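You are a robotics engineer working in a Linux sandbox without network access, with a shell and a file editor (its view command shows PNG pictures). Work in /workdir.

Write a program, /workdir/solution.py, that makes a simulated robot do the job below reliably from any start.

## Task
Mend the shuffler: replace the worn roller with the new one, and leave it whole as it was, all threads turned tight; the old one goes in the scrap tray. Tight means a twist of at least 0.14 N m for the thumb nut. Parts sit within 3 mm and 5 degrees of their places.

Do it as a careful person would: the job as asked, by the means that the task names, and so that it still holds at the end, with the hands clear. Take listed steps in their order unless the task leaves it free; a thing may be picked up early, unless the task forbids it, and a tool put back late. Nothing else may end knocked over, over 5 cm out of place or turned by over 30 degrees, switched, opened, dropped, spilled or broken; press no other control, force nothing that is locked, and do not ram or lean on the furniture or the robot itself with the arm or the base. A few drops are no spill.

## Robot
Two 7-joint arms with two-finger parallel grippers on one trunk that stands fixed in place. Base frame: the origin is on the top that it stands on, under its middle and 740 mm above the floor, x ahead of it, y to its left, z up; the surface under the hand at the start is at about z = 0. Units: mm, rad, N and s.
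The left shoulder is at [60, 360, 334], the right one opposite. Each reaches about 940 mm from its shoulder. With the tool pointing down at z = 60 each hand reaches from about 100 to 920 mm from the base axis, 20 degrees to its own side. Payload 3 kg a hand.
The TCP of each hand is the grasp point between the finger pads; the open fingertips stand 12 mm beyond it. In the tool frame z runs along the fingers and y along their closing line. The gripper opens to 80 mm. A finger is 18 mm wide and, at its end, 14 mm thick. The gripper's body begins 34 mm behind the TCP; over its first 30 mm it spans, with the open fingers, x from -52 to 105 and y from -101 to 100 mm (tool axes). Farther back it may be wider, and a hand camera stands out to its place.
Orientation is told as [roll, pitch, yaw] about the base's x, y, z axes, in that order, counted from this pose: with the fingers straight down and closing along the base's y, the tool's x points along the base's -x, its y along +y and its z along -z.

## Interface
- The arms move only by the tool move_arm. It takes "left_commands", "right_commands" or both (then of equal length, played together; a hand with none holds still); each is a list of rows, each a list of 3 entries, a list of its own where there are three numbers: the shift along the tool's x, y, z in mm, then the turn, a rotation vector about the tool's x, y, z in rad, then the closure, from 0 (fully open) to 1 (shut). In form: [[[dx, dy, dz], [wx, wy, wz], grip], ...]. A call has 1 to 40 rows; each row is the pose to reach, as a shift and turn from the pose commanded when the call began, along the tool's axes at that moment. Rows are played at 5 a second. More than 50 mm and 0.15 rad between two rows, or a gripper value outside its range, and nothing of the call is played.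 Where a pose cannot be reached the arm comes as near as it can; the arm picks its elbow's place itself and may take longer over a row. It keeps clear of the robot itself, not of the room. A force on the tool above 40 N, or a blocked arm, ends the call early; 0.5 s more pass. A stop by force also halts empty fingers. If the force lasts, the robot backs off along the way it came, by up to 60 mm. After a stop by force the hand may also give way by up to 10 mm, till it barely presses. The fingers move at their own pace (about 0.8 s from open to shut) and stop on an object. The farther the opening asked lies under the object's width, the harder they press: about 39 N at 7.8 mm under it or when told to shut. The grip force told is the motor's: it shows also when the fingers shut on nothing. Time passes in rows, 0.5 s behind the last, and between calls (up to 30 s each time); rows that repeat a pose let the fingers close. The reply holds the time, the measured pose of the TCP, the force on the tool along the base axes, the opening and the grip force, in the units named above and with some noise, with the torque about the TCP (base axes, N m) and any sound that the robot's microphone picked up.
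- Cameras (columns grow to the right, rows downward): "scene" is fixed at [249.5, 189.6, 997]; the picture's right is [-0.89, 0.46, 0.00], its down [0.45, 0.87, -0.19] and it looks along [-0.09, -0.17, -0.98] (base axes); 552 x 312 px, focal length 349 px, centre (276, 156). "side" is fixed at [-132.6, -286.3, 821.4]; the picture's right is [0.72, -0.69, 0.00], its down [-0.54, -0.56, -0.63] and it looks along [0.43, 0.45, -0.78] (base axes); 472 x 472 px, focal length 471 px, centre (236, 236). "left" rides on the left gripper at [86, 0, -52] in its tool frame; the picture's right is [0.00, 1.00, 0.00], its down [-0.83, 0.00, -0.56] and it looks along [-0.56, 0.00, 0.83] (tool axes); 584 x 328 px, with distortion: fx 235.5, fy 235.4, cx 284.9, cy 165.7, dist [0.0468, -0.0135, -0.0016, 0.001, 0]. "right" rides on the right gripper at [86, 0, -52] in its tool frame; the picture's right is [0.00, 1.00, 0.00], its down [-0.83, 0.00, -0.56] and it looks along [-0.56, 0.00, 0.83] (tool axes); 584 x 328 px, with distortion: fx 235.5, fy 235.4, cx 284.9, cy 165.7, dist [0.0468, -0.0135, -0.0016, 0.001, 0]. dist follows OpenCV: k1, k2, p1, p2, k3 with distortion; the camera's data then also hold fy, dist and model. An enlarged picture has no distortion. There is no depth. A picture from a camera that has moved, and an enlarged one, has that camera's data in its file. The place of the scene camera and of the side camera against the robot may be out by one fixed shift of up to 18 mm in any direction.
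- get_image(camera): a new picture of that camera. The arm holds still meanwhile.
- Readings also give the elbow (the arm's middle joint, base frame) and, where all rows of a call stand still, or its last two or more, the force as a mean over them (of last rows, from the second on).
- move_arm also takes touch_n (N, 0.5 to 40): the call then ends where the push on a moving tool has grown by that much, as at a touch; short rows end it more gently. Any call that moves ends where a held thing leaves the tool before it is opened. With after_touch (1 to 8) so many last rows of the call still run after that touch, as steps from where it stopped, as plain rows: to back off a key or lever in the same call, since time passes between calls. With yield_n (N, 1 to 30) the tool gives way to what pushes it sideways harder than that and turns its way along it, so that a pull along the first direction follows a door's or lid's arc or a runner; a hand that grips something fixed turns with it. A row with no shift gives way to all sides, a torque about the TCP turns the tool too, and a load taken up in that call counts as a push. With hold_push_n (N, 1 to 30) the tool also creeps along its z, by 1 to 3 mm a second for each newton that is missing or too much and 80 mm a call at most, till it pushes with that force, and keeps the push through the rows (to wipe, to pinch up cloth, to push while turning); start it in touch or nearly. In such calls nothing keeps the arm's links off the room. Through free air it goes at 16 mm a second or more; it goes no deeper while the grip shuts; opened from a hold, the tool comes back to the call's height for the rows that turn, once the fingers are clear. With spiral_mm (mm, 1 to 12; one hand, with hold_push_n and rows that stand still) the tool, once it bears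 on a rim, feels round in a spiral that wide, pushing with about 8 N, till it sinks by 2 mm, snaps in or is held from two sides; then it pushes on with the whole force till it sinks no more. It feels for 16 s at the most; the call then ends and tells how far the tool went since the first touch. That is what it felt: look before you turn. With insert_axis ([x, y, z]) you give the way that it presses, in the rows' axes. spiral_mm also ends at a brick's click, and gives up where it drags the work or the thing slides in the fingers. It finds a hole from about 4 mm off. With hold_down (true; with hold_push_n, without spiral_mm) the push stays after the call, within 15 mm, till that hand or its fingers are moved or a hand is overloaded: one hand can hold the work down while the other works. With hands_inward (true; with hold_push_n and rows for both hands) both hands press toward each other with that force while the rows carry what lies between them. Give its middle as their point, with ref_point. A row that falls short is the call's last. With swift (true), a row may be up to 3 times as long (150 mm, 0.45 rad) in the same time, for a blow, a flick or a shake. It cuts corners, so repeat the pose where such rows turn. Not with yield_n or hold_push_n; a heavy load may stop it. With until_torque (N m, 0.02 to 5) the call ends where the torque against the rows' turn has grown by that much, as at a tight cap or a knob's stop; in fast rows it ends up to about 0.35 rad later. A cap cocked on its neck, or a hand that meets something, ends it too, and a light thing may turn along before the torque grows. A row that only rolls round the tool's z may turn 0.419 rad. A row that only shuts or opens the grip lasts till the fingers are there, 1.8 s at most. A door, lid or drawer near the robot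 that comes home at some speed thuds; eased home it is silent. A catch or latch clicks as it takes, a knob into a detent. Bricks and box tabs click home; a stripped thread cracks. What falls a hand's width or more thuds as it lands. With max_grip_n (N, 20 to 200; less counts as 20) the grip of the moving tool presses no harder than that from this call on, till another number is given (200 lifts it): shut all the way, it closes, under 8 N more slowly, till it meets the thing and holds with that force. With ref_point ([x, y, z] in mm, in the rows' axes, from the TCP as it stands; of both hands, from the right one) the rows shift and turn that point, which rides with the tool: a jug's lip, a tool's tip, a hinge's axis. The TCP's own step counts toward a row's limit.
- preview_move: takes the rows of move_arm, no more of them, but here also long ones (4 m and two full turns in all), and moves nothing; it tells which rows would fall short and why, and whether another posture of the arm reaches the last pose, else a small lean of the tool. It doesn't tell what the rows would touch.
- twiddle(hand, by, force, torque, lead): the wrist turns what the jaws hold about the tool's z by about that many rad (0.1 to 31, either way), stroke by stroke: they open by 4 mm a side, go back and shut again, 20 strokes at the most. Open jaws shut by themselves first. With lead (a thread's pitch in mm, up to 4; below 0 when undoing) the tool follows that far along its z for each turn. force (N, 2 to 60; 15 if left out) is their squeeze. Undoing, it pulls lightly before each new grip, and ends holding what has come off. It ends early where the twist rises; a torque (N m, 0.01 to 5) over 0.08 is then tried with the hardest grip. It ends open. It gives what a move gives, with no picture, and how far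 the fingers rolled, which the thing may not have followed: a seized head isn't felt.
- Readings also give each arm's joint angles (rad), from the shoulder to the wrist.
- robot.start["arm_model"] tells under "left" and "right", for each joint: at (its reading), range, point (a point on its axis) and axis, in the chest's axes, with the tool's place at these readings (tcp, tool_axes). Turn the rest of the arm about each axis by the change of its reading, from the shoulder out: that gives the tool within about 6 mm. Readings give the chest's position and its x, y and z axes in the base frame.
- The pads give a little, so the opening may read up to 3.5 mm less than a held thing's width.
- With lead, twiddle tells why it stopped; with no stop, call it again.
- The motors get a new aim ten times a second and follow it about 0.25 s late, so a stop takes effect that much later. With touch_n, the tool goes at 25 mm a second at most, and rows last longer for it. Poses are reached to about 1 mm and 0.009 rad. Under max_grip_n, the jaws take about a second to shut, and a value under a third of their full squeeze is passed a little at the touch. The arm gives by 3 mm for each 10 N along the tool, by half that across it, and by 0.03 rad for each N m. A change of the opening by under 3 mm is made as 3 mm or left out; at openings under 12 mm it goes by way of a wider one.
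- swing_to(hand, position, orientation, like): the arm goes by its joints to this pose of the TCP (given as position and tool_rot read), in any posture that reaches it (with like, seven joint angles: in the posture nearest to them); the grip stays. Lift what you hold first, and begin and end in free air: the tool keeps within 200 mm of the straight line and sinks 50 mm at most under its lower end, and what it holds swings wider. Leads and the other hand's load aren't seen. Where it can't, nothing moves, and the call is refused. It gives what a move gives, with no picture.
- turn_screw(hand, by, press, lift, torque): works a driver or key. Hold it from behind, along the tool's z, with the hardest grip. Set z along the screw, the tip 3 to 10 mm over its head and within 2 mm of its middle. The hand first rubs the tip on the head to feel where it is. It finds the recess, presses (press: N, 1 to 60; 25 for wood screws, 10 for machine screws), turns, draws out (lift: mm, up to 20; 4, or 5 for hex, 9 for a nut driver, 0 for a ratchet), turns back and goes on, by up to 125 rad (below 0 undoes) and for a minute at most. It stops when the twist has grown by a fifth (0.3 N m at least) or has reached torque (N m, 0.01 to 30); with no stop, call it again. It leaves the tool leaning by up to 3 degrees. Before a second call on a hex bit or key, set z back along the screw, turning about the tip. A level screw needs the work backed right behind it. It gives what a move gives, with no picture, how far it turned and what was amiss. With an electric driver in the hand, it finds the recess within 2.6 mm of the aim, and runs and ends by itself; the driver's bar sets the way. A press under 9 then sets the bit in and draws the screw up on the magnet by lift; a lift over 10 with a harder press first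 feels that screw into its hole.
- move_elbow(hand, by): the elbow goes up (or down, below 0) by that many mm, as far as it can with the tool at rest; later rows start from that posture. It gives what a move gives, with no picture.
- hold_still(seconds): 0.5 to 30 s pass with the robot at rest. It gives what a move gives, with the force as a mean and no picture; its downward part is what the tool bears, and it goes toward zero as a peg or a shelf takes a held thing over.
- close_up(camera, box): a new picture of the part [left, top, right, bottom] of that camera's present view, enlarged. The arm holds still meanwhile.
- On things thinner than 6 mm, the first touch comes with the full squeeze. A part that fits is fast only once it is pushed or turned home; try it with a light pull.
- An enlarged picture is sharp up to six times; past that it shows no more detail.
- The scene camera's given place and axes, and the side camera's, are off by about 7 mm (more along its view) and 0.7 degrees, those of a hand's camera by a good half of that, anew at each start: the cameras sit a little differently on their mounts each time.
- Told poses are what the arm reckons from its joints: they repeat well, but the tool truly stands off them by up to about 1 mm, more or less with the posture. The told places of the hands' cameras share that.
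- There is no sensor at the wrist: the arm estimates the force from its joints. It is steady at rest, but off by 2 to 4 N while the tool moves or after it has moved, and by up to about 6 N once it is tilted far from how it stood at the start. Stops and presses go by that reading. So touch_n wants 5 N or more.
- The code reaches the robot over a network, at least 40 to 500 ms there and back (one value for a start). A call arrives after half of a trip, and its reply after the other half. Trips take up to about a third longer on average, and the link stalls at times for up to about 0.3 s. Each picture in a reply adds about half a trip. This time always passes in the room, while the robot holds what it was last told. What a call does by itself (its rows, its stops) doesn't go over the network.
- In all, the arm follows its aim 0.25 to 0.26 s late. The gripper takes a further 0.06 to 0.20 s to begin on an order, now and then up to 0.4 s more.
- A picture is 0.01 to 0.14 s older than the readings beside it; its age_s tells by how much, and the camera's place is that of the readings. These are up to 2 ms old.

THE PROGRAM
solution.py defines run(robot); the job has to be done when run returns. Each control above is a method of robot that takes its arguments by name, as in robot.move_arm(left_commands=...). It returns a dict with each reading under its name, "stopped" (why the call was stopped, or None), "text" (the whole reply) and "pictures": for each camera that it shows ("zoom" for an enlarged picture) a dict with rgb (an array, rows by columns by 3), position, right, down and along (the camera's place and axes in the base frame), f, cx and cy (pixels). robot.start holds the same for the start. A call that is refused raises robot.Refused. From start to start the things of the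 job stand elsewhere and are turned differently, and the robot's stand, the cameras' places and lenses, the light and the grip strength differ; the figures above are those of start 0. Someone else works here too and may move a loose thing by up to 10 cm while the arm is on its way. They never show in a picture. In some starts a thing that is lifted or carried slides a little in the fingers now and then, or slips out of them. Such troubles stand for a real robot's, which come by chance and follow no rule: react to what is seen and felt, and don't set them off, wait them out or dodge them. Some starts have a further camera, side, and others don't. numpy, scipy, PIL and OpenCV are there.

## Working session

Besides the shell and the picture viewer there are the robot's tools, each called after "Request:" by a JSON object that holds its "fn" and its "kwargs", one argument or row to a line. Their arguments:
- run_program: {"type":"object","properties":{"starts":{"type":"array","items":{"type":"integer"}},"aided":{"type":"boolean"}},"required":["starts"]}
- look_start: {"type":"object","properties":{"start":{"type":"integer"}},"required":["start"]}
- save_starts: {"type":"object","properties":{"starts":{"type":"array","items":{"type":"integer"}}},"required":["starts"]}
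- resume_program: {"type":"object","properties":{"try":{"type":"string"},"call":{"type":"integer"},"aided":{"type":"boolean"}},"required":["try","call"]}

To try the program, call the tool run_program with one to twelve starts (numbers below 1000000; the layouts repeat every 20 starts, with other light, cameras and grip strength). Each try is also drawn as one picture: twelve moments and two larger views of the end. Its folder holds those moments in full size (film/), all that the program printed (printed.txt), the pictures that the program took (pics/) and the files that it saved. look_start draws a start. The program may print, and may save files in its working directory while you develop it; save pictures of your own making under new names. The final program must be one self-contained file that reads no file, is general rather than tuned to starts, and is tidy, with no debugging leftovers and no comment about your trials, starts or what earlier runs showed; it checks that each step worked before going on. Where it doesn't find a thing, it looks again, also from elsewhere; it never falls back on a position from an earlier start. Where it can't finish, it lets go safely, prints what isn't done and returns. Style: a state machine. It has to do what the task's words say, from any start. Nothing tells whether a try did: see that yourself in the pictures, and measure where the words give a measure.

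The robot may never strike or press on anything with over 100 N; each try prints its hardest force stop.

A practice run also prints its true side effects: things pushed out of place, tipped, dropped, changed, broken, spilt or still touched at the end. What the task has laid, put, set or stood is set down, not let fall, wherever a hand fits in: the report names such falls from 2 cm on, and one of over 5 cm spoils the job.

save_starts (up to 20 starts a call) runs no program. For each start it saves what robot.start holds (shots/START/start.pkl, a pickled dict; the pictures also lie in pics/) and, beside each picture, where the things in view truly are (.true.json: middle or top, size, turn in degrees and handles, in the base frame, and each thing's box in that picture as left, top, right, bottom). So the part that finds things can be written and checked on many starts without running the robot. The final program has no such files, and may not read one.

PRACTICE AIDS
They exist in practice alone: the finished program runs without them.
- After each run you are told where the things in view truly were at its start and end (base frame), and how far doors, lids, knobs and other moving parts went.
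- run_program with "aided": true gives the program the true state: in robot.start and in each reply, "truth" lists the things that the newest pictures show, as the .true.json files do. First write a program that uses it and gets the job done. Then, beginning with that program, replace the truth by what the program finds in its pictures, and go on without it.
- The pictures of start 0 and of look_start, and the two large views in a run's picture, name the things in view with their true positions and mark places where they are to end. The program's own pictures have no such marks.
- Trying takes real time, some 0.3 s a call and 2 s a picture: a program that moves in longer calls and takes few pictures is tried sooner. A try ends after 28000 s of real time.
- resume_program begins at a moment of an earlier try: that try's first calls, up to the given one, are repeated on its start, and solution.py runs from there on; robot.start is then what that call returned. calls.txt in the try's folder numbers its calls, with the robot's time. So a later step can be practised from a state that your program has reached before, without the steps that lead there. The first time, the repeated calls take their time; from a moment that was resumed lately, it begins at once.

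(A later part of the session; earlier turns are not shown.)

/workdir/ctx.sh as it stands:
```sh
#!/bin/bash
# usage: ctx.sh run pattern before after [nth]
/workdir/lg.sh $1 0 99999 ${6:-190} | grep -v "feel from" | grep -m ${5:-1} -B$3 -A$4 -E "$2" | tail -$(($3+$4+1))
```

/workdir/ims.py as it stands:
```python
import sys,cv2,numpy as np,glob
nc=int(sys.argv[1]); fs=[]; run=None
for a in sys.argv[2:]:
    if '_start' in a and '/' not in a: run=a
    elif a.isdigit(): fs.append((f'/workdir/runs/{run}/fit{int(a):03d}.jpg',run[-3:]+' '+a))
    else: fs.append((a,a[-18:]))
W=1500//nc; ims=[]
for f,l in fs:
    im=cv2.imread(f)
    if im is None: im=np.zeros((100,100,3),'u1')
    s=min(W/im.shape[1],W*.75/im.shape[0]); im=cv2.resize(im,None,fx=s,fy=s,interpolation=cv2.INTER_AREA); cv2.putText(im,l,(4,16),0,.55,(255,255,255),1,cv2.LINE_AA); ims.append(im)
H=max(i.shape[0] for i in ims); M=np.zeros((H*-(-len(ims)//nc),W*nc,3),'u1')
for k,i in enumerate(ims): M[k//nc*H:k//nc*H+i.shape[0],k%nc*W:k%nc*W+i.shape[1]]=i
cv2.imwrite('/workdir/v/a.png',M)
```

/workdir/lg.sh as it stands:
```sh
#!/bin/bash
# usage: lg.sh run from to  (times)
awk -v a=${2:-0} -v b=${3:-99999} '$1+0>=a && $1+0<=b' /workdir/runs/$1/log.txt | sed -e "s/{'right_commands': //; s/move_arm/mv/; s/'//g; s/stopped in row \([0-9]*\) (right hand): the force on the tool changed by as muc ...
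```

```bash
cd /workdir; cat tl2.py; cat t12.py; ls shots | head -30; cat shots/4/*.true.json 2>/dev/null | head -60; ls shots/4 shots/4/* | head -30
```

```text
import pickle,time,glob,json
exec(open('/workdir/final.py').read())
np.set_printoptions(precision=2,suppress=True,linewidth=200)
def truths(s):
    th={}
    for f in sorted(glob.glob(f'/workdir/shots/{s%20}/pics/*.true.json')):
        for t in json.load(open(f))['things']: th[t['name']]=t
    return th
def tpose(t,z=0):
    c=t.get('centre',t.get('top')); return upright(c[0],c[1],z,np.radians(t['yaw']))
def job(s):
    class R: start=pickle.load(open(f'/workdir/shots/{s}/start.pkl','rb'))
    j=Job(R); th=truths(s)
    j.shuffler.put(tpose(th['card feeder'])); j.new.put(tpose(th['new roller'],19)); j.tray.put(tpose(th['scrap tray'])); j.leaflet.put(tpose(th['leaflet']))
    return j
exec(open('tl2.py').read())
import sys
for s in range(20):
    j=job(s); t0=time.time()
    for t in [j.feeder,*j.nuts]: t.local=None
    ob=j.obstacles([j.new]); cl={o:j.clearance(ob,1,o) for o in (34,38,42)}
    ok=[(k,a[1]) for k,g in enumerate(ROLLER_GRIPS) for a in [j.approach(g.on(j.new.place),cl[g.opening])] if a]
    g=ROLLER_GRIPS[ok[0][0]] if ok else None
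    print(s,len(ok),[k for k,_ in ok[:6]],ok[0][1] if ok else '',twist_of(g.turn)[3:] if g else '','%.1fs'%(time.time()-t0),end=' | ')
    j.worn.carrier,j.worn.local=j.arm,inverse(ROLLER_GRIPS[0].tool); j.held_width=20.4
    cl=j.clearance(j.obstacles(),1,33.4)
    for p in j.layings([(0,0),(18,0),(-18,0),(0,7),(0,-7)],4,both_ways((0,.15,.3,.45,.6)),yaw_of(j.tray.place)):
        a=j.approach(j.tray.place@p@inverse(j.worn.local),cl,45)
        if a: print(a[1]); break
    else: print('NO TRAY')
0
1
10
11
12
13
14
15
16
17
18
19
2
3
4
5
6
7
8
9
shots/4/start.pkl

shots/4:
pics
start.pkl

shots/4/pics:
000_left.json
000_left.png
000_left.true.json
000_right.json
000_right.png
000_right.true.json
000_scene.json
000_scene.png
000_scene.true.json
000_side.json
000_side.png
000_side.true.json
```

```bash
cd /workdir; python3 ims.py 2 016_start4 52 53 016_start7 52 53; ./ctx.sh 016_start7 '!! scrap' 16 2 1 230; ./lg.sh 016_start4 650 760 200 | head -60
```

```text
 595.7 fit054 shuffler confirm pics 1 share 0.84 [272.3 145.3 -0.3 -0. 0. -67.3] d [ 0.12 -0.43 -0.28 -0. 0.04 0.04] 0.1s
 595.7 fit055 shuffler confirm pics 3 share 0.93 [272.6 145.6 -0.4 -0. -0.1 -67.3] d [-0.11 0.42 -0.45 -0.01 -0.05 -0.05] 0.1s
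 597.4 #169 mv 1} -> [282.2, 123.5, 93.0] [0.002, 0.002, 0.394] F [-0.4, 1.0, 2.1] w 38.0 0.2 el [87, -165, 594] >> head pan, tilt: [-0.086, 1.086] 
 598.9 #170 mv 4, touch_n: 7.0} -> [282.0, 122.7, 73.4] [-0.003, -0.005, 0.395] F [-1.3, 0.9, 1.7] w 38.0 0.1 el [89, -151, 585] >> head pan, tilt: [-0.086, 1.086] 
 598.9 feel end err [-0.05 -0.25 0.25 -0. -0.01 -0. ]
 598.9 grip [-0. -0. 5. 0. -0. 90.] 38 [0. 0. 0.]
 600.4 #171 mv 2} -> [282.3, 122.3, 73.2] [-0.004, -0.005, 0.392] F [-0.9, -0.9, 2.1] w 20.5 47.9 el [88, -152, 583] >> head pan, tilt: [-0.086, 1.086] 
 602.3 #172 mv 6, touch_n: 12.0} -> [281.9, 122.0, 95.4] [-0.004, -0.005, 0.392] F [-0.9, -0.3, 1.7] w 20.5 48.8 el [87, -167, 595] >> head pan, tilt: [-0.086, 1.086] 
 602.3 feel end err [-0.4 -0.3 0.2 0. 0. -0. ]
 603.5 #173 mv 2} -> [282.7, 122.0, 115.2] [-0.003, -0.005, 0.394] F [-0.9, 1.0, 1.1] w 20.5 48.2 el [86, -180, 605] >> head pan, tilt: [-0.086, 1.086] 
 603.5 == LAY scrap tray
 604.7 #174 hold_still {seconds: 0.5} -> [282.7, 122.0, 115.3] [-0.004, -0.007, 0.392] F [-1.0, 1.1, 1.1] w 20.5 47.7 el [86, -180, 605] >> head pan, tilt: [-0.086, 1.086] 
 604.7 truth feed roller [264, 168, 69] -67/11; worn roller [283, 122, 111] -67/12
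 604.7 fit056 worn roller check_hold pics 1 share 0.50 [ 281.6 121.9 116.2 -179.8 -0.9 -157.6] d [ 1.02 0.35 -0.94 -0.02 1.34 0.04] 0.0s
 604.7 fit057 worn roller check_hold pics 1 share 0.56 [ 263.5 114. 131.8 -179.8 -20.7 -157.6] d [ 20.7 -0.07 -16.62 0.01 21.08 -0.07] 0.0s
 604.7 !! lay NoWay(there is no clear way there)
 604.7 !! scrap NoWay(there is no clear way there)
 604.7 == SCRAP
 608.1 #177 mv 10} -> [283.7, -139.7, 148.9] [0.002, 0.005, 0.396] F [-1.4, 0.9, 1.5] w 20.5 48.1 el [94, -429, 651] >> head pan, tilt: [-0.086, 1.086] 
 653.2 #179 mv 10} -> [329.9, -99.9, 148.4] [0.003, 0.001, -0.002] F [1.4, -1.6, -1.7] w 20.5 45.8 el [92, -340, 658] 
 654.5 truth worn roller [331, -100, 144] -90/13
 654.5 fit054 scrap tray confirm pics 1 share 0.75 [ 304.2 -100.4 0.7 -0. 0. -90. ] d [ 0.49 0.15 0.69 -0.01 0. 0.04] 0.0s
 654.5 fit055 scrap tray confirm pics 1 share 0.87 [304.1 -99.6 2.4 -0. 0. -90.1] d [-0.26 0.05 2.45 -0. 0.02 -0.03] 0.1s
 660.1 #183 mv 18} -> [302.9, -75.2, 127.8] [-0.002, 0.354, 1.567] F [1.9, -0.6, 0.4] w 20.5 46.7 el [114, -284, 647] 
 661.4 truth worn roller [303, -76, 124] -5/24
 661.4 fit056 scrap tray confirm pics 1 share 0.77 [ 304.2 -100. 2.2 0. -0. -90.1] d [ 0.38 0.15 2.15 0.01 -0.01 0.01] 0.0s
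 661.4 fit057 scrap tray confirm pics 1 share 0.81 [ 304.2 -100.6 2.2 0. 0. -90.1] d [1.02 0.16 2.15 0.01 0. 0.04] 0.1s
 661.4 fit058 scrap tray confirm pics 1 share 0.81 [ 304.2 -100.6 2.1 0. 0. -90.1] d [1.03 0.16 2.15 0.01 0. 0.03] 0.1s
 661.4 fit059 scrap tray confirm pics 2 share 0.78 [ 304. -100.2 1.2 0. -0. -90.1] d [-0.48 -0.23 1.17 0.02 -0.02 -0.01] 0.1s
 661.4 == LAY scrap tray
 663.7 fit060 worn roller check_hold pics 1 share 0.67 [ 302.6 -70.7 135.5 -179.7 -11. -90.5] d [-1.56 0.32 -8.82 0.09 -9.25 0.17] 0.0s
 663.7 fit061 worn roller check_hold pics 1 share 0.56 [ 302.6 -74.6 130.1 -179.8 -19.6 -90.5] d [ 0.22 0.25 -2.41 0.07 -0.71 0.13] 0.0s
 663.7 !! lay NoWay(there is no clear way there)
 663.7 !! scrap NoWay(there is no clear way there)
 663.7 == SCRAP
 666.4 #189 mv 4} -> [302.8, -75.4, 125.7] [0.002, 0.346, 1.567] F [1.7, -0.4, 0.1] w 20.5 46.0 el [115, -284, 646] 
 667.8 truth worn roller [303, -76, 122] -5/24
 667.8 fit062 scrap tray confirm pics 1 share 0.86 [304.4 -99.8 2.3 0. -0. -90.2] d [-0.34 0.39 2.28 0.02 -0. -0.08] 0.0s
 673.2 #193 mv 18} -> [331.4, -100.2, 149.6] [-0.005, 0.0, 0.002] F [-0.5, -0.6, -1.0] w 20.5 45.8 el [93, -341, 658] 
 674.6 truth worn roller [332, -100, 145] -90/13
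 674.6 fit063 scrap tray confirm pics 1 share 0.73 [ 304. -100.2 0.8 -0. -0. -90.1] d [ 0.4 -0.36 0.84 -0.01 -0. 0.08] 0.0s
 674.6 fit064 scrap tray confirm pics 1 share 0.87 [304. -99.5 2.5 -0. 0. -90.1] d [-0.3 -0.41 2.5 -0.01 0.01 0.04] 0.1s
 674.6 fit065 scrap tray confirm pics 2 share 0.63 [ 304. -100.1 1. -0. -0. -90.1] d [ 0.56 0.02 1.02 -0.02 -0.04 0.03] 0.1s
 674.6 == LAY scrap tray
 676.7 fit066 worn roller check_hold pics 1 share 0.34 [ 331.3 -99.9 148.5 -179.6 -0.4 180. ] d [0.09 0.27 1.04 0.08 0.25 0.14] 0.0s
 676.7 fit067 worn roller check_hold pics 1 share 0.33 [ 331.5 -100. 148.4 -179.6 -0.1 180. ] d [-0.13 0.23 1.06 0.07 -0.01 0.12] 0.0s
 676.7 !! lay NoWay(there is no clear way there)
 676.7 !! scrap NoWay(there is no clear way there)
 676.7 == SCRAP
 679.4 #199 mv 4} -> [330.6, -99.9, 147.5] [0.002, -0.002, 0.002] F [0.1, -1.1, -1.1] w 20.5 46.4 el [94, -339, 657] 
 680.7 truth worn roller [331, -100, 143] -90/13
 680.7 fit068 scrap tray confirm pics 1 share 0.74 [ 304.4 -100.2 0.4 -0. 0. -90.1] d [ 0.16 0.36 0.41 -0.01 0. 0.01] 0.0s
 680.7 fit069 scrap tray confirm pics 1 share 0.88 [304.3 -99.5 2.1 -0. 0. -90.1] d [-0.6 0.3 2.08 -0.01 0. -0.02] 0.1s
 686.2 #203 mv 18} -> [303.5, -74.5, 126.9] [0.0, 0.349, 1.567] F [0.8, -1.0, -0.6] w 20.5 46.3 el [115, -283, 647] 
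 687.5 truth worn roller [303, -75, 123] -5/24
 687.5 fit070 scrap tray confirm pics 1 share 0.75 [304.5 -99.7 2.3 0. -0. -90.1] d [ 0.21 0.17 2.33 0.01 -0.01 -0.01] 0.0s
 687.5 fit071 scrap tray confirm pics 1 share 0.83 [ 304.5 -100.4 2.3 0. -0. -90.1] d [ 0.89 0.16 2.26 0.01 -0.01 0.02] 0.1s
 687.5 fit072 scrap tray confirm pics 1 share 0.84 [ 304.5 -100.4 2.3 0. -0. -90.1] d [ 0.89 0.16 2.27 0.01 -0.01 0.02] 0.1s
 687.5 fit073 scrap tray confirm pics 2 share 0.72 [ 304.2 -100.1 0.8 0. 0. -90.1] d [-0.25 -0.26 0.8 0.03 0.03 -0.03] 0.1s
 687.5 == LAY scrap tray
 689.8 fit074 worn roller check_hold pics 1 share 0.60 [ 303.4 -75. 126.3 -179.9 -21.1 -90.3] d [0.27 0.15 0.86 0.04 1.26 0.07] 0.0s
 689.8 fit075 worn roller check_hold pics 1 share 0.47 [ 303.4 -69.1 132.4 -179.9 -10.2 -90.3] d [-3.22 0.15 -6.86 0.05 -9.73 0.08] 0.0s
 689.8 !! lay NoWay(there is no clear way there)
 689.8 !! scrap NoWay(there is no clear way there)
 689.8 == SCRAP
 692.5 #209 mv 4} -> [302.3, -74.6, 125.6] [0.0, 0.349, 1.567] F [0.7, -0.8, -1.1] w 20.5 45.6 el [115, -283, 647] 
 693.9 truth worn roller [302, -75, 122] -5/24
 693.9 fit076 scrap tray confirm pics 1 share 0.82 [ 304.4 -100.6 2.3 0. 0. -90.1] d [0.49 0.23 2.27 0.01 0. 0.03] 0.0s
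 693.9 fit077 scrap tray confirm pics 1 share 0.82 [ 304.4 -100.6 2.3 0. -0. -90.1] d [ 0.48 0.23 2.26 0.01 -0. 0.04] 0.1s
 693.9 fit078 scrap tray confirm pics 1 share 0.83 [ 304.4 -100.6 2.3 0. 0. -90.1] d [0.48 0.23 2.26 0.01 0. 0.03] 0.1s
 699.5 #213 mv 18} -> [331.9, -101.6, 148.5] [-0.007, 0.002, 0.0] F [-0.6, -1.3, -0.1] w 20.5 45.3 el [94, -342, 658] 
 700.8 truth worn roller [333, -102, 145] -90/13
 700.8 fit079 scrap tray confirm pics 1 share 0.69 [ 304.2 -100.2 0.6 -0. 0. -90. ] d [-0.43 -0.25 0.55 -0. 0.01 0.06] 0.0s
 700.8 fit080 scrap tray confirm pics 1 share 0.88 [304.1 -99.5 2.3 -0. 0. -90.1] d [-1.17 -0.31 2.25 -0.01 0.02 -0.01] 0.1s
 700.8 fit081 scrap tray confirm pics 2 share 0.78 [304.3 -99.8 1.9 -0. 0. -90.1] d [ 0.3 0.15 1.88 -0.01 0.04 0.02] 0.1s
 700.8 == LAY scrap tray
 702.9 fit082 worn roller check_hold pics 1 share 0.30 [ 331.5 -101.5 147.5 -179.6 -0.3 179.9] d [0.43 0.16 0.98 0.05 0.21 0.08] 0.0s
 702.9 fit083 worn roller check_hold pics 1 share 0.29 [ 334.1 -101.3 152.3 -179.5 5.9 179.9] d [-2.21 0.23 -3.84 0.06 -6.06 0.1 ] 0.0s
 702.9 !! lay NoWay(there is no clear way there)
```

View /workdir/v/a.png

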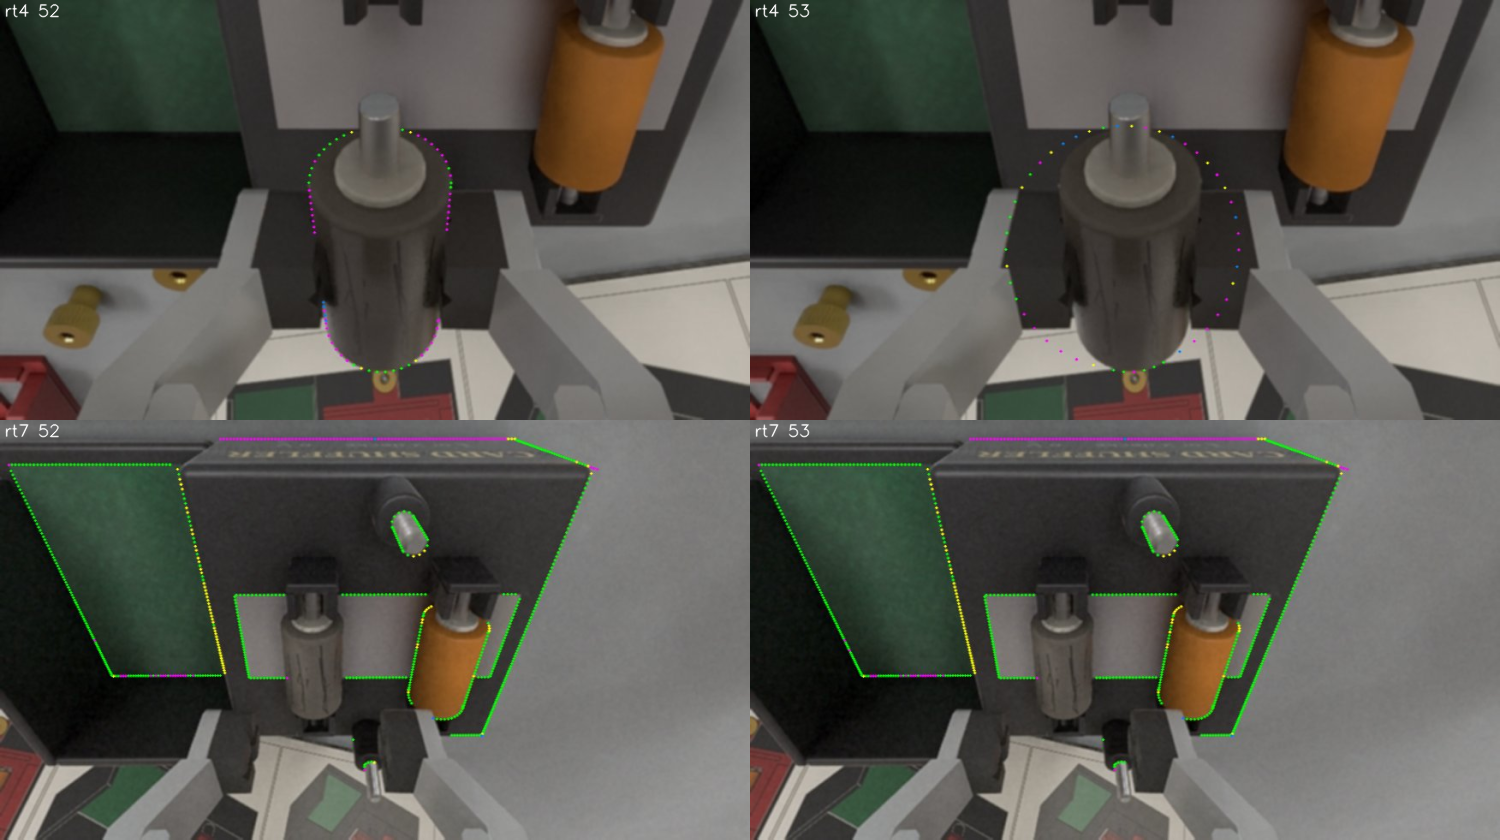

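```bash
cd /workdir; cat t9.py; for r in 016_start1 016_start100000 016_start4 016_start7; do echo $r; grep -c . runs/$r/log.txt; ls runs/$r/*.pkl | wc -l; done; grep -h "check_hold" runs/016_*/log.txt | grep -v worn | cut -c1-170 | head -50
```

```text
exec(open('tl2.py').read())
import re,os
def load(run,n):
    f=sorted(glob.glob(f'runs/{run}/pics/{n:03d}_*.png'))[0]
    d=json.load(open(f[:-4]+'.json')); d['rgb']=cv2.imread(f)[...,::-1].copy(); return d
def zooms(run):
    return [float(l.split()[1]) for l in open(f'runs/{run}/calls.txt') if 'close_up' in l]
if __name__=='__main__':
  ims=[]
  for s in (2,3,8,14,18,4):
    run=f'014_start{s}'; L=open(f'runs/{run}/log.txt').read()
    t=float(re.search(r'([\d.]+) == FIT_ROLLER',L).group(1)); z=zooms(run)
    fs=sorted(glob.glob(f'runs/{run}/pics/*zoom*.png'))
    k=max(i for i,x in enumerate(z) if x<t)
    g=pickle.load(open(sorted(glob.glob(f'runs/{run}/*.pkl'))[0],'rb'))['gains']
    k0=min(i for i,x in enumerate(z) if x>float(re.search(r'([\d.]+) == SCRAP',L).group(1)))
    for kk in (k0,k):
        d=json.load(open(fs[kk][:-4]+'.json')); d['rgb']=cv2.imread(fs[kk])[...,::-1].copy()
        p=Picture(d,g); TINTS['drab']=(28,18,35,.05,.09); PALE['drab']=(.28,.4)
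        a=(np.clip(p.rgb,0,1)*255).astype('u1')[...,::-1]; b=cv2.cvtColor((p.tint('drab')*255).astype('u1'),cv2.COLOR_GRAY2BGR)
        ims.append(cv2.resize(np.hstack([a,b]),(740,210)))
  cv2.imwrite('v/a.png',np.vstack([np.hstack(ims[i:i+2]) for i in range(0,12,2)]))
016_start1
498
23
016_start100000
806
47
016_start4
382
34
016_start7
454
35
  258.5  fit012 thumb nut check_hold pics 1 share 0.71 [ 113.5  146.9  141.1 -179.6   -2.7  130.7] d [ 2.31 -0.46 -1.33  0.13  2.46 -0.  ]  0.0s
  258.5  fit013 thumb nut check_hold pics 1 share 0.71 [ 113.5  147.   141.1 -179.6   -2.7  130.7] d [ 2.31 -0.45 -1.33  0.13  2.44 -0.  ]  0.0s
  275.9  fit014 thumb nut check_hold pics 1 share 0.99 [341.8  18.7  68.4 179.8   1.2 130.3] d [-0.42  0.08  0.22 -0.02  1.07  0.  ]  0.0s
  597.7  fit059 thumb nut check_hold pics 1 share 0.32 [ 228.3  148.9  144.5 -179.2    0.3  -75.2] d [-4.98  0.08  5.79 -0.01  0.55 -0.  ]  0.0s
  597.7  fit060 thumb nut check_hold pics 1 share 0.27 [ 230.5  141.   151.6 -179.1  -20.6  -75.5] d [ 3.1  -0.16 -1.47  0.02 21.46  0.  ]  0.0s
  601.2  fit061 thumb nut check_hold pics 1 share 0.35 [ 271.3  106.8   94.3 -179.3  -15.6  -91.4] d [-8.28 -0.25  5.33  0.02 16.67 -0.  ]  0.0s
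  601.2  fit062 thumb nut check_hold pics 1 share 0.22 [ 270.7   90.8  105.  -179.2  -22.8  -91.5] d [ 7.52 -0.14 -5.68  0.02 23.88  0.  ]  0.0s
  605.5  fit063 thumb nut check_hold pics 1 share 0.39 [ 379.1  -41.9   61.9  179.8   21.3 -121.3] d [  1.39   0.01   5.68   0.   -21.06   0.  ]  0.0s
  605.5  fit064 thumb nut check_hold pics 1 share 0.38 [ 380.4  -39.9   62.   179.8   -4.2 -121.2] d [-0.94 -0.14  5.56  0.02  4.47  0.  ]  0.0s
  649.4  fit082 card feeder check_hold pics 1 share 0.96 [231.5 194.5 136.8 179.7   0.  167.2] d [ 0.17 -0.03  0.13 -0.1  -0.23  0.01]  0.1s
  655.7  fit083 card feeder check_hold pics 1 share 0.94 [ 456.9 -142.6   67.8 -179.5  -10.6  137. ] d [-0.37 -0.11  0.11 -0.17 10.29 -0.1 ]  0.1s
  251.9  fit012 thumb nut check_hold pics 1 share 0.70 [248.4 171.  142.7 179.7  -2.2 117.2] d [-0.41  0.43  0.48 -0.09  2.02  0.  ]  0.0s
  251.9  fit013 thumb nut check_hold pics 1 share 0.70 [248.4 171.  142.7 179.7  -2.3 117.2] d [-0.39  0.43  0.47 -0.09  2.03  0.  ]  0.0s
  344.2  fit076 thumb nut check_hold pics 1 share 0.66 [248.5 170.9 149.8 178.2   0.4 -49.9] d [-0.18 -0.42 -0.4   0.08  1.9   0.  ]  0.0s
  344.2  fit077 thumb nut check_hold pics 1 share 0.61 [248.5 170.9 149.8 178.2   0.5 -49.9] d [-0.16 -0.42 -0.39  0.07  1.81  0.  ]  0.0s
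  348.8  fit078 thumb nut check_hold pics 1 share 0.86 [380.3 -41.3  67.8 179.8   0.5 -50.1] d [ 1.05 -0.17 -0.79  0.07  1.37 -0.  ]  0.0s
  548.5  fit087 thumb nut check_hold pics 1 share 0.67 [ 362.5  185.3  142.9 -179.8   -2.9  108.6] d [ 0.55  0.21  0.91 -0.07  2.45 -0.  ]  0.0s
  548.5  fit088 thumb nut check_hold pics 1 share 0.67 [ 362.5  185.3  142.9 -179.8   -2.9  108.6] d [ 0.54  0.21  0.91 -0.07  2.48  0.  ]  0.0s
  603.6  fit103 thumb nut check_hold pics 1 share 0.90 [ 317.7  -19.2   58.  -179.9   21.   -71.3] d [-1.26 -0.16  0.55  0.01 -0.99 -0.01]  0.0s
  606.8  fit104 thumb nut check_hold pics 1 share 0.90 [294.3 -42.9  62.1 179.9  18.7 -71.4] d [-2.91  0.02  2.02 -0.    0.49 -0.01]  0.0s
  639.3  fit112 thumb nut check_hold pics 1 share 0.84 [296.1 -47.1  57.5 179.8  20.  -70.4] d [-3.46 -0.02  2.54  0.   -0.31  0.01]  0.0s
  705.0  fit125 thumb nut check_hold pics 1 share 0.95 [ 341.8 -163.3   60.2 -179.8  -47.9  112.5] d [ 1.3   0.16 -0.72 -0.02  1.29  0.  ]  0.0s
  718.0  fit126 thumb nut check_hold pics 1 share 0.76 [ 300.   -59.6   68.7 -179.8   23.9  -37.2] d [ 0.77 -0.47  1.16  0.1  -0.12 -0.04]  0.0s
  718.0  fit127 thumb nut check_hold pics 1 share 0.65 [ 301.4  -60.7   69.4 -179.8   22.9  -37.2] d [ 2.11 -0.42 -0.19  0.11  0.9  -0.05]  0.0s
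  755.3  fit138 card feeder check_hold pics 1 share 0.96 [ 298.6  229.9  137.6 -179.9    0.1 -172.7] d [-0.29 -0.07  0.4   0.11 -0.02 -0.19]  0.1s
  267.5  fit012 thumb nut check_hold pics 1 share 0.81 [258.5 207.1 141.9 179.6  -2.1 116.8] d [ 1.6   0.13  1.19 -0.02  1.84  0.  ]  0.0s
  276.9  fit013 thumb nut check_hold pics 1 share 1.00 [ 398.4   20.2   69.8 -180.     1.1   -3. ] d [-0.55 -0.28 -0.41  0.04  0.6  -0.01]  0.0s
  505.2  fit024 thumb nut check_hold pics 1 share 0.63 [365.9 161.5 141.5 179.7  -3.6 108. ] d [ 0.78  0.06 -1.67 -0.03  3.28 -0.  ]  0.0s
  505.2  fit025 thumb nut check_hold pics 1 share 0.63 [365.9 161.5 141.5 179.7  -3.6 108. ] d [ 0.77  0.06 -1.66 -0.03  3.27 -0.  ]  0.0s
  521.9  fit026 thumb nut check_hold pics 1 share 0.99 [420.6 -60.2  66.5 179.8   4.  137.9] d [ 0.34  0.09  0.11 -0.05 -0.43  0.  ]  0.0s
  573.3  fit037 card feeder check_hold pics 1 share 0.94 [332.6 234.  137.6 179.7   0.6 157.8] d [ 0.    0.14  0.5   0.02 -0.34 -0.08]  0.1s
  581.7  fit038 card feeder check_hold pics 1 share 0.95 [ 498.7 -150.8   66.3  179.9  -10.5  157.9] d [ 0.12  0.16 -0.32 -0.26 10.28 -0.  ]  0.1s
  241.9  fit014 thumb nut check_hold pics 1 share 0.15 [220.1 122.  151.6 179.7 -11.6 123.2] d [-1.38  0.05 -3.29  0.01 11.91  0.  ]  0.0s
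  241.9  fit015 thumb nut check_hold pics 1 share 0.25 [224.1 115.8 143.6 179.7 -32.3 123.3] d [-8.71  0.03  4.79 -0.01 32.55 -0.  ]  0.0s
  257.9  fit016 thumb nut check_hold pics 1 share 0.88 [ 385.8 -122.9   58.   179.7   28.7  153. ] d [ -6.39   0.16  10.44  -0.01 -28.56   0.  ]  0.0s
  480.8  fit027 thumb nut check_hold pics 1 share 0.18 [327.2 164.7 149.2 179.3  -7.3 114.7] d [-3.53 -0.01 -0.61  0.    7.08  0.  ]  0.0s
  480.8  fit028 thumb nut check_hold pics 1 share 0.43 [332.4 154.7 138.1 179.1 -27.6 114.9] d [-14.85   0.47  10.47  -0.08  27.34  -0.  ]  0.0s
  496.5  fit029 thumb nut check_hold pics 1 share 0.49 [ 419.  -179.7   62.4  179.7   -1.2  174.4] d [ 0.91  0.32  5.36 -0.08  1.15  0.  ]  0.0s
  496.5  fit030 thumb nut check_hold pics 1 share 1.00 [ 419.2 -179.7   61.8  179.7   -2.1  174.4] d [ 0.74  0.33  5.97 -0.07  2.14  0.  ]  0.0s
  545.6  fit041 card feeder check_hold pics 1 share 0.93 [ 250.5  194.7  137.1 -179.9    0.3 -156.9] d [ 0.81  0.62  0.63  0.06 -0.23  0.03]  0.1s
  552.5  fit042 card feeder check_hold pics 1 share 0.98 [ 438.9 -271.4   66.3  180.    -0.1 -156.8] d [-0.01  0.12  0.38 -0.13  0.06 -0.09]  0.1s
```

```bash
cd /workdir; grep -h "worn roller" runs/016_start100000/log.txt runs/016_start1/log.txt | cut -c1-200 | head -70
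```

```text
   11.7       truth card shuffler [313, 132, 46] -84/0; card feeder [308, 178, 90] -84/0; feed roller [305, 203, 69] -84/9; new roller [296, 302, 19] -112/11; thumb nut [250, 172, 91] -84/0; thumb nut
  251.9       truth card shuffler [312, 131, 46] -83/0; card feeder [307, 177, 90] -83/0; feed roller [304, 202, 69] -83/11; thumb nut [249, 171, 130] 72/1; thumb nut [364, 185, 91] -83/0; worn roller
  344.2       truth card feeder [306, 177, 90] -83/0; feed roller [303, 202, 69] -83/11; thumb nut [249, 171, 139] 74/2; thumb nut [363, 185, 91] -83/0; worn roller [309, 152, 69] -83/11
  807.8 == REACH_ROUND worn roller
  831.9       truth worn roller [309, 153, 111] -83/15
  831.9  fit160 worn roller check_hold pics 1 share 0.57 [ 308.2  153.1  116.6 -179.7    2.1 -172.6] d [ 0.16 -0.22 -0.68  0.01 -1.85 -0.03]  0.0s
  831.9  fit161 worn roller check_hold pics 1 share 0.52 [ 308.4  153.1  116.3 -179.7    0.9 -172.6] d [-0.05 -0.22 -0.37  0.01 -0.65 -0.02]  0.0s
  836.2 !! lay Retry('the worn roller slipped out of the fingers')
  836.2 !! scrap Retry('the worn roller slipped out of the fingers')
  838.6 == LOCATE worn roller
  841.5       truth worn roller [281, 63, 27] -74/31
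  874.5    located worn roller [281.3  62.9  26.4  -0.2   0.  -73.3] None centre [281.3  62.8  26.4] tilt 0 0.72 0.70 0.71 0.72 0.72 0.29 0.72 0.71 0.70 0.36 0.71 0.69 0.48 0.72 0.48 0.41 0.50 0.47 0.
  895.1 == REACH_ROUND worn roller
  899.3  fit190 worn roller confirm pics 1 share 0.50 [281.5  62.6  26.9   0.5   0.  -73.4] d [ 0.37  0.11  0.51  0.69 -0.   -0.1 ]  0.0s
  899.3  fit191 worn roller confirm pics 1 share 0.61 [279.5  64.   21.3  10.6   0.5 -78.4] d [-1.64 -1.44 -5.14 10.89  0.   -5.11]  0.0s
  899.3  fit192 worn roller confirm pics 1 share 0.37 [285.   52.4  41.3 -11.1   0.3 -70.6] d [ 11.13   0.4   14.9  -10.84  -0.     2.75]  0.0s
  904.5  fit193 worn roller confirm pics 1 share 0.65 [281.9  63.7  13.8  16.5  -0.8 -73.2] d [ 0.94  0.91 -7.8   5.87 -0.01  5.39]  0.0s
  904.5  fit194 worn roller confirm pics 1 share 0.00 [284.1  64.3   9.   20.1  -0.8 -73.8] d [  0.81   2.26 -12.91   9.5   -0.04   4.74]  0.0s
  904.5  fit195 worn roller confirm pics 1 share 0.56 [279.9  63.3  29.4  10.4  -0.6 -73. ] d [ 0.72  1.83  7.9  -0.26 -0.    5.54]  0.0s
  904.5 !! reach_round Retry('the worn roller does not lie as it did')
  904.5 !! scrap Retry('the worn roller does not lie as it did')
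  906.9 == LOCATE worn roller
  919.9    located worn roller [281.3  63.1  26.2  -0.1   0.  106.4] None centre [281.3  63.2  26.2] tilt 0 0.69 0.69 0.68 0.69 0.69 0.29 0.68 0.70 0.45 0.42 0.44 0.68 0.64 0.68 0.47 0.46 0.42 0.52 0.
  940.9 == REACH_ROUND worn roller
  946.9  fit226 worn roller confirm pics 1 share 0.47 [281.3  62.3  26.7   0.2  -0.  106.8] d [-0.74  0.28  0.49  0.21  0.    0.4 ]  0.0s
  946.9  fit227 worn roller confirm pics 1 share 0.59 [281.   62.   27.  -10.4  -0.4 101.7] d [ -0.95   0.6    0.84 -10.32   0.    -4.72]  0.0s
  946.9  fit228 worn roller confirm pics 1 share 0.64 [278.8  64.2  20.3 -13.2  -0.7 100.5] d [  1.72   2.08  -5.86 -13.13   0.    -5.91]  0.1s
  952.1  fit229 worn roller confirm pics 1 share 0.58 [280.8  64.1  12.9  -7.2  -0.1 103.8] d [-0.55 -0.21 -7.64  5.96  0.    3.26]  0.0s
  952.1  fit230 worn roller confirm pics 1 share 0.41 [279.   63.1  17.  -10.5  -0.3 102.3] d [-1.09  0.8  -3.23  2.66 -0.    1.83]  0.0s
  952.1  fit231 worn roller confirm pics 1 share 0.78 [284.   64.2  20.2  -1.1  -0.1 105.4] d [-0.89 -4.95 -1.31 12.07 -0.01  4.92]  0.0s
  952.1 !! reach_round Retry('the worn roller does not lie as it did')
  952.1 !! scrap Retry('the worn roller does not lie as it did')
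  954.5 == LOCATE worn roller
  967.4    located worn roller [281.4  62.9  26.6  -1.7  -0.  -73. ] None centre [281.4  62.9  26.6] tilt 1 0.69 0.69 0.69 0.69 0.69 0.38 0.63 0.69 0.67 0.27 0.66 0.69 0.50 0.68 0.39 0.37 0.64 0.54 0.
  988.9 == REACH_ROUND worn roller
  995.0  fit262 worn roller confirm pics 1 share 0.51 [281.4  62.5  26.7  -0.8  -0.  -73.5] d [ 0.44 -0.12  0.1   0.88  0.   -0.49]  0.0s
  995.0  fit263 worn roller confirm pics 1 share 0.66 [281.1  62.2  27.    9.6   0.3 -77.8] d [ 0.59 -0.42  0.47 11.28 -0.   -4.82]  0.0s
  995.0  fit264 worn roller confirm pics 1 share 0.64 [281.1  62.3  26.8   9.8   0.4 -78.2] d [ 0.5  -0.47  0.18 11.46  0.   -5.24]  0.1s
 1000.2  fit265 worn roller confirm pics 1 share 0.56 [280.6  61.7  28.6   9.5   0.1 -76.5] d [ 0.43 -0.4   1.68 -0.17 -0.    1.27]  0.0s
 1000.2  fit266 worn roller confirm pics 1 share 0.63 [280.8  62.5  26.3  10.3  -0.1 -75.3] d [-0.38 -0.43 -0.73  0.71  0.    2.58]  0.0s
 1000.2  fit267 worn roller confirm pics 1 share 0.55 [281.3  63.8  26.2  15.8  -0.8 -72.7] d [-1.51  0.34 -0.95  6.19 -0.01  5.24]  0.1s
 1000.2  fit268 worn roller confirm pics 2 share 0.58 [281.   62.4  26.7  10.7   0.4 -78. ] d [ 0.23  0.32  0.44  0.42  0.   -2.77]  0.0s
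 1011.6 == REACH_ROUND worn roller
 1015.9  fit274 worn roller confirm pics 1 share 0.64 [281.   62.2  27.1  12.6   0.5 -78.3] d [ 0.18  0.01  0.36  1.83 -0.   -0.33]  0.0s
 1015.9  fit275 worn roller confirm pics 1 share 0.63 [281.   62.2  27.1  13.3   0.4 -78.2] d [ 0.2  -0.    0.33  2.59 -0.   -0.26]  0.0s
 1015.9  fit276 worn roller confirm pics 1 share 0.49 [281.4  62.3  27.1   1.7  -0.1 -73.9] d [ 0.14  0.39  0.24 -9.06 -0.    4.15]  0.1s
 1021.1  fit277 worn roller confirm pics 1 share 0.62 [280.9  62.   27.7  11.    0.2 -77. ] d [ 0.14 -0.07  0.64 -1.61 -0.    1.37]  0.0s
 1021.1  fit278 worn roller confirm pics 1 share 0.61 [281.3  62.5  26.   13.8   0.1 -76.9] d [-0.22  0.09 -1.17  1.18 -0.    1.46]  0.0s
 1021.1  fit279 worn roller confirm pics 1 share 0.69 [281.5  63.   25.4  -1.1  -0.  -73.2] d [ -0.66   0.23  -1.83 -13.71  -0.     5.15]  0.0s
 1021.1 !! reach_round Retry('the worn roller does not lie as it did')
 1021.1 !! scrap Retry('the worn roller does not lie as it did')
 1023.5 == LOCATE worn roller
 1036.4    located worn roller [281.4  63.   26.2   1.5  -0.  106.9] None centre [281.4  63.   26.2] tilt 1 0.70 0.70 0.70 0.69 0.70 0.35 0.66 0.69 0.49 0.29 0.60 0.69 0.71 0.70 0.47 0.33 0.44 0.39 0.
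 1058.1 == REACH_ROUND worn roller
 1064.2  fit310 worn roller confirm pics 1 share 0.50 [281.7  62.5  27.1   0.    0.  106.8] d [-0.56 -0.16  0.95 -1.42 -0.   -0.07]  0.0s
 1064.2  fit311 worn roller confirm pics 1 share 0.47 [281.7  62.6  26.9   0.3   0.  106.8] d [-0.42 -0.13  0.69 -1.17  0.   -0.08]  0.0s
 1064.2  fit312 worn roller confirm pics 1 share 0.54 [281.8  62.6  27.   -3.5  -0.  105.2] d [-0.49 -0.26  0.87 -4.91 -0.   -1.67]  0.1s
 1069.4  fit313 worn roller confirm pics 1 share 0.79 [281.4  62.8  25.5   2.4  -0.  106.7] d [ 0.3   0.39 -1.47  5.87 -0.    1.42]  0.0s
 1069.4  fit314 worn roller confirm pics 1 share 0.62 [281.6  62.7  25.4   2.8  -0.  104.9] d [ 0.13  0.32 -1.63  6.22 -0.   -0.35]  0.0s
 1069.4  fit315 worn roller confirm pics 1 share 0.71 [280.9  62.6  26.5 -11.9  -0.  105.3] d [ 0.27  0.91 -0.48 -8.43 -0.01  0.03]  0.1s
 1069.4  fit316 worn roller confirm pics 2 share 0.64 [281.4  62.8  25.9   2.5  -0.  106.9] d [0.02 0.09 0.31 0.04 0.   0.18]  0.0s
 1080.8 == REACH_ROUND worn roller
 1085.1  fit322 worn roller confirm pics 1 share 0.49 [281.4  62.3  26.5   1.6  -0.  106.4] d [-0.45  0.14  0.62 -0.87 -0.   -0.48]  0.0s
 1085.1  fit323 worn roller confirm pics 1 share 0.53 [281.7  62.2  27.1  -2.8  -0.  104.5] d [-0.67 -0.05  1.26 -5.28 -0.   -2.31]  0.0s
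 1085.1  fit324 worn roller confirm pics 1 share 0.56 [281.4  62.5  26.1  -4.7  -0.1 103.6] d [-0.3   0.07  0.27 -7.18 -0.   -3.25]  0.1s
 1090.3  fit325 worn roller confirm pics 1 share 0.63 [281.6  62.7  25.7   0.6  -0.  105.5] d [ 0.15 -0.27 -0.44  5.34 -0.    1.92]  0.0s
 1090.3  fit326 worn roller confirm pics 1 share 0.58 [281.7  63.   25.5  -0.5  -0.1 102.3] d [ 0.39 -0.37 -0.69  4.2   0.   -1.31]  0.0s
 1090.3  fit327 worn roller confirm pics 1 share 0.87 [284.9  64.1  18.1  -1.4   0.1 107.4] d [ 0.74 -3.16 -8.32  3.31  0.01  3.78]  0.0s
 1090.3 !! reach_round Retry('the worn roller does not lie as it did')
 1090.3 !! scrap Retry('the worn roller does not lie as it did')
```

```bash
cd /workdir; python3 ims.py 3 016_start7 14 15 16 27 28 30 016_start1 59 61 63; ./lg.sh 016_start7 225 275 200 | grep -v "feel from"
```

```text
 238.3 #51 twiddle {hand: right, by: -31, force: 20, lead: -1.0} -> [219.3, 123.3, 120.1] [0.005, -0.005, -0.992] F [-0.8, 0.2, 1.6] w 21.0 17.7 el [283, -276, 558] >> head pan, tilt: [-0.086, 1.086] 
 239.4 #52 mv 2} -> [219.2, 123.3, 119.9] [0.005, -0.004, -0.992] F [-0.7, 0.3, 1.6] w 20.5 45.9 el [282, -276, 556] >> head pan, tilt: [-0.086, 1.086] 
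 240.6 #53 mv 2} -> [219.2, 123.0, 148.3] [0.003, -0.005, -0.992] F [-0.6, 1.9, 1.1] w 20.5 45.7 el [274, -287, 570] >> head pan, tilt: [-0.086, 1.086] 
 240.6 == LAY
 241.9 #54 hold_still {seconds: 0.5} -> [219.3, 123.1, 148.3] [0.005, -0.005, -0.992] F [-0.5, 1.9, 1.1] w 20.5 46.9 el [274, -287, 570] >> head pan, tilt: [-0.086, 1.086] 
 241.9 truth card shuffler [291, 102, 46] -67/0; card feeder [273, 145, 90] -67/0; feed roller [263, 168, 69] -67/11; thumb nut [219, 123, 130] -57/0; thumb nut [326, 168, 91] -67/0; worn roller [283,
 241.9 fit014 thumb nut check_hold pics 1 share 0.15 [220.1 122. 151.6 179.7 -11.6 123.2] d [-1.38 0.05 -3.29 0.01 11.91 0. ] 0.0s
 241.9 fit015 thumb nut check_hold pics 1 share 0.25 [224.1 115.8 143.6 179.7 -32.3 123.3] d [-8.71 0.03 4.79 -0.01 32.55 -0. ] 0.0s
 243.6 #56 move_elbow {hand: right, by: 300} -> [219.3, 123.1, 148.5] [0.005, -0.005, -0.992] F [-0.5, 1.1, 0.9] w 20.5 46.2 el [210, -265, 607] >> head pan, tilt: [-0.086, 1.086] 
 250.1 #58 mv 27} -> [293.3, 12.1, 98.7] [0.0, -0.007, 2.66] F [-0.5, 0.8, 1.1] w 20.5 46.6 el [166, -271, 630] >> head pan, tilt: [-0.086, 1.086] 
 255.0 #59 mv 21} -> [367.8, -103.0, 69.4] [-0.004, 0.002, -0.054] F [-2.0, 2.3, 1.0] w 20.5 45.7 el [169, -273, 629] >> head pan, tilt: [-0.086, 1.086] 
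 256.7 #60 mv 5} -> [380.0, -120.3, 68.4] [0.005, -0.004, -0.471] F [-1.3, 1.9, 0.0] w 20.5 45.9 el [171, -274, 629] >> head pan, tilt: [-0.086, 1.086] 
 257.9 #61 hold_still {seconds: 0.5} -> [380.0, -120.2, 68.4] [0.005, -0.003, -0.469] F [-1.3, 2.0, 0.0] w 20.5 45.3 el [171, -274, 629] >> head pan, tilt: [-0.086, 1.086] 
 257.9 truth thumb nut [388, -124, 52] -28/44
 257.9 fit016 thumb nut check_hold pics 1 share 0.88 [ 385.8 -122.9 58. 179.7 28.7 153. ] d [ -6.39 0.16 10.44 -0.01 -28.56 0. ] 0.0s
 259.8 #63 mv 4} -> [379.7, -119.3, 54.3] [-0.004, 0.499, -0.473] F [-1.1, 3.5, 1.1] w 20.5 46.2 el [222, -290, 608] >> head pan, tilt: [-0.086, 1.086] 
 262.6 #64 mv 9, touch_n: 5.0} -> [379.5, -120.1, 31.2] [-0.003, 0.496, -0.473] F [-0.8, 2.7, 1.9] w 20.5 45.8 el [238, -281, 595] >> head pan, tilt: [-0.086, 1.086] | TOUCH 
 262.6 feel end err [ 0.12 -0.24 1.18 -0. -0. -0.01]
 263.9 #65 mv 2} -> [379.5, -120.2, 31.2] [-0.003, 0.496, -0.473] F [-0.8, 2.7, 2.3] w 33.5 0.0 el [238, -281, 595] >> head pan, tilt: [-0.086, 1.086] 
 265.2 #66 mv 3} -> [398.0, -130.1, 71.1] [-0.003, 0.496, -0.473] F [-0.8, 3.0, 1.2] w 33.5 0.1 el [215, -295, 614] >> head pan, tilt: [-0.086, 1.086] 
 267.7 #68 mv 8} -> [419.3, -140.6, 105.9] [0.002, 0.0, -0.469] F [-1.4, 0.8, 0.8] w 33.5 0.1 el [159, -302, 639] >> head pan, tilt: [-0.086, 1.086] 
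 269.0 #69 hold_still {seconds: 0.5} -> [419.3, -140.7, 105.8] [0.002, 0.0, -0.469] F [-1.4, 0.8, 0.8] w 33.5 0.0 el [159, -302, 639] >> head pan, tilt: [-0.086, 1.086] 
 269.0 truth thumb nut [382, -122, 12] -27/0; leaflet [517, 84, 133] -89/0
 269.0 fit017 thumb nut confirm pics 1 share 0.81 [ 382.2 -121.3 -0.7 -0. 0. 153. ] d [-2.19 -0.09 -0.7 -0. 0.01 -0. ] 0.0s
 269.0 fit018 thumb nut confirm pics 1 share 0.82 [ 382.2 -121.3 -0.7 0. 0. 153. ] d [-2.19 -0.08 -0.7 0. 0.01 0. ] 0.0s
 269.0 fit019 thumb nut confirm pics 1 share 0.82 [ 382.2 -121.3 -0.7 -0. 0. 153. ] d [-2.19 -0.09 -0.69 -0. 0.01 0. ] 0.1s
 269.0 == UNSCREW
 269.0 == REACH_ROUND thumb nut
 272.8 #72 mv 12} -> [295.3, 144.3, 212.4] [0.0, -0.003, -0.079] F [-0.7, 1.2, 1.0] w 33.5 0.1 el [138, -245, 630] >> head pan, tilt: [-0.086, 1.086] 
 274.0 #73 hold_still {seconds: 0.5} -> [295.3, 144.3, 212.3] [0.0, -0.003, -0.079] F [-0.7, 1.2, 1.0] w 33.5 0.0 el [138, -245, 630] >> head pan, tilt: [-0.086, 1.086] 
 274.0 fit020 shuffler confirm pics 1 share 0.97 [272.2 146.4 -0.1 -0. 0. -66.9] d [ 1.43 -2.84 -0.11 -0.01 0. 1.28] 0.1s
```

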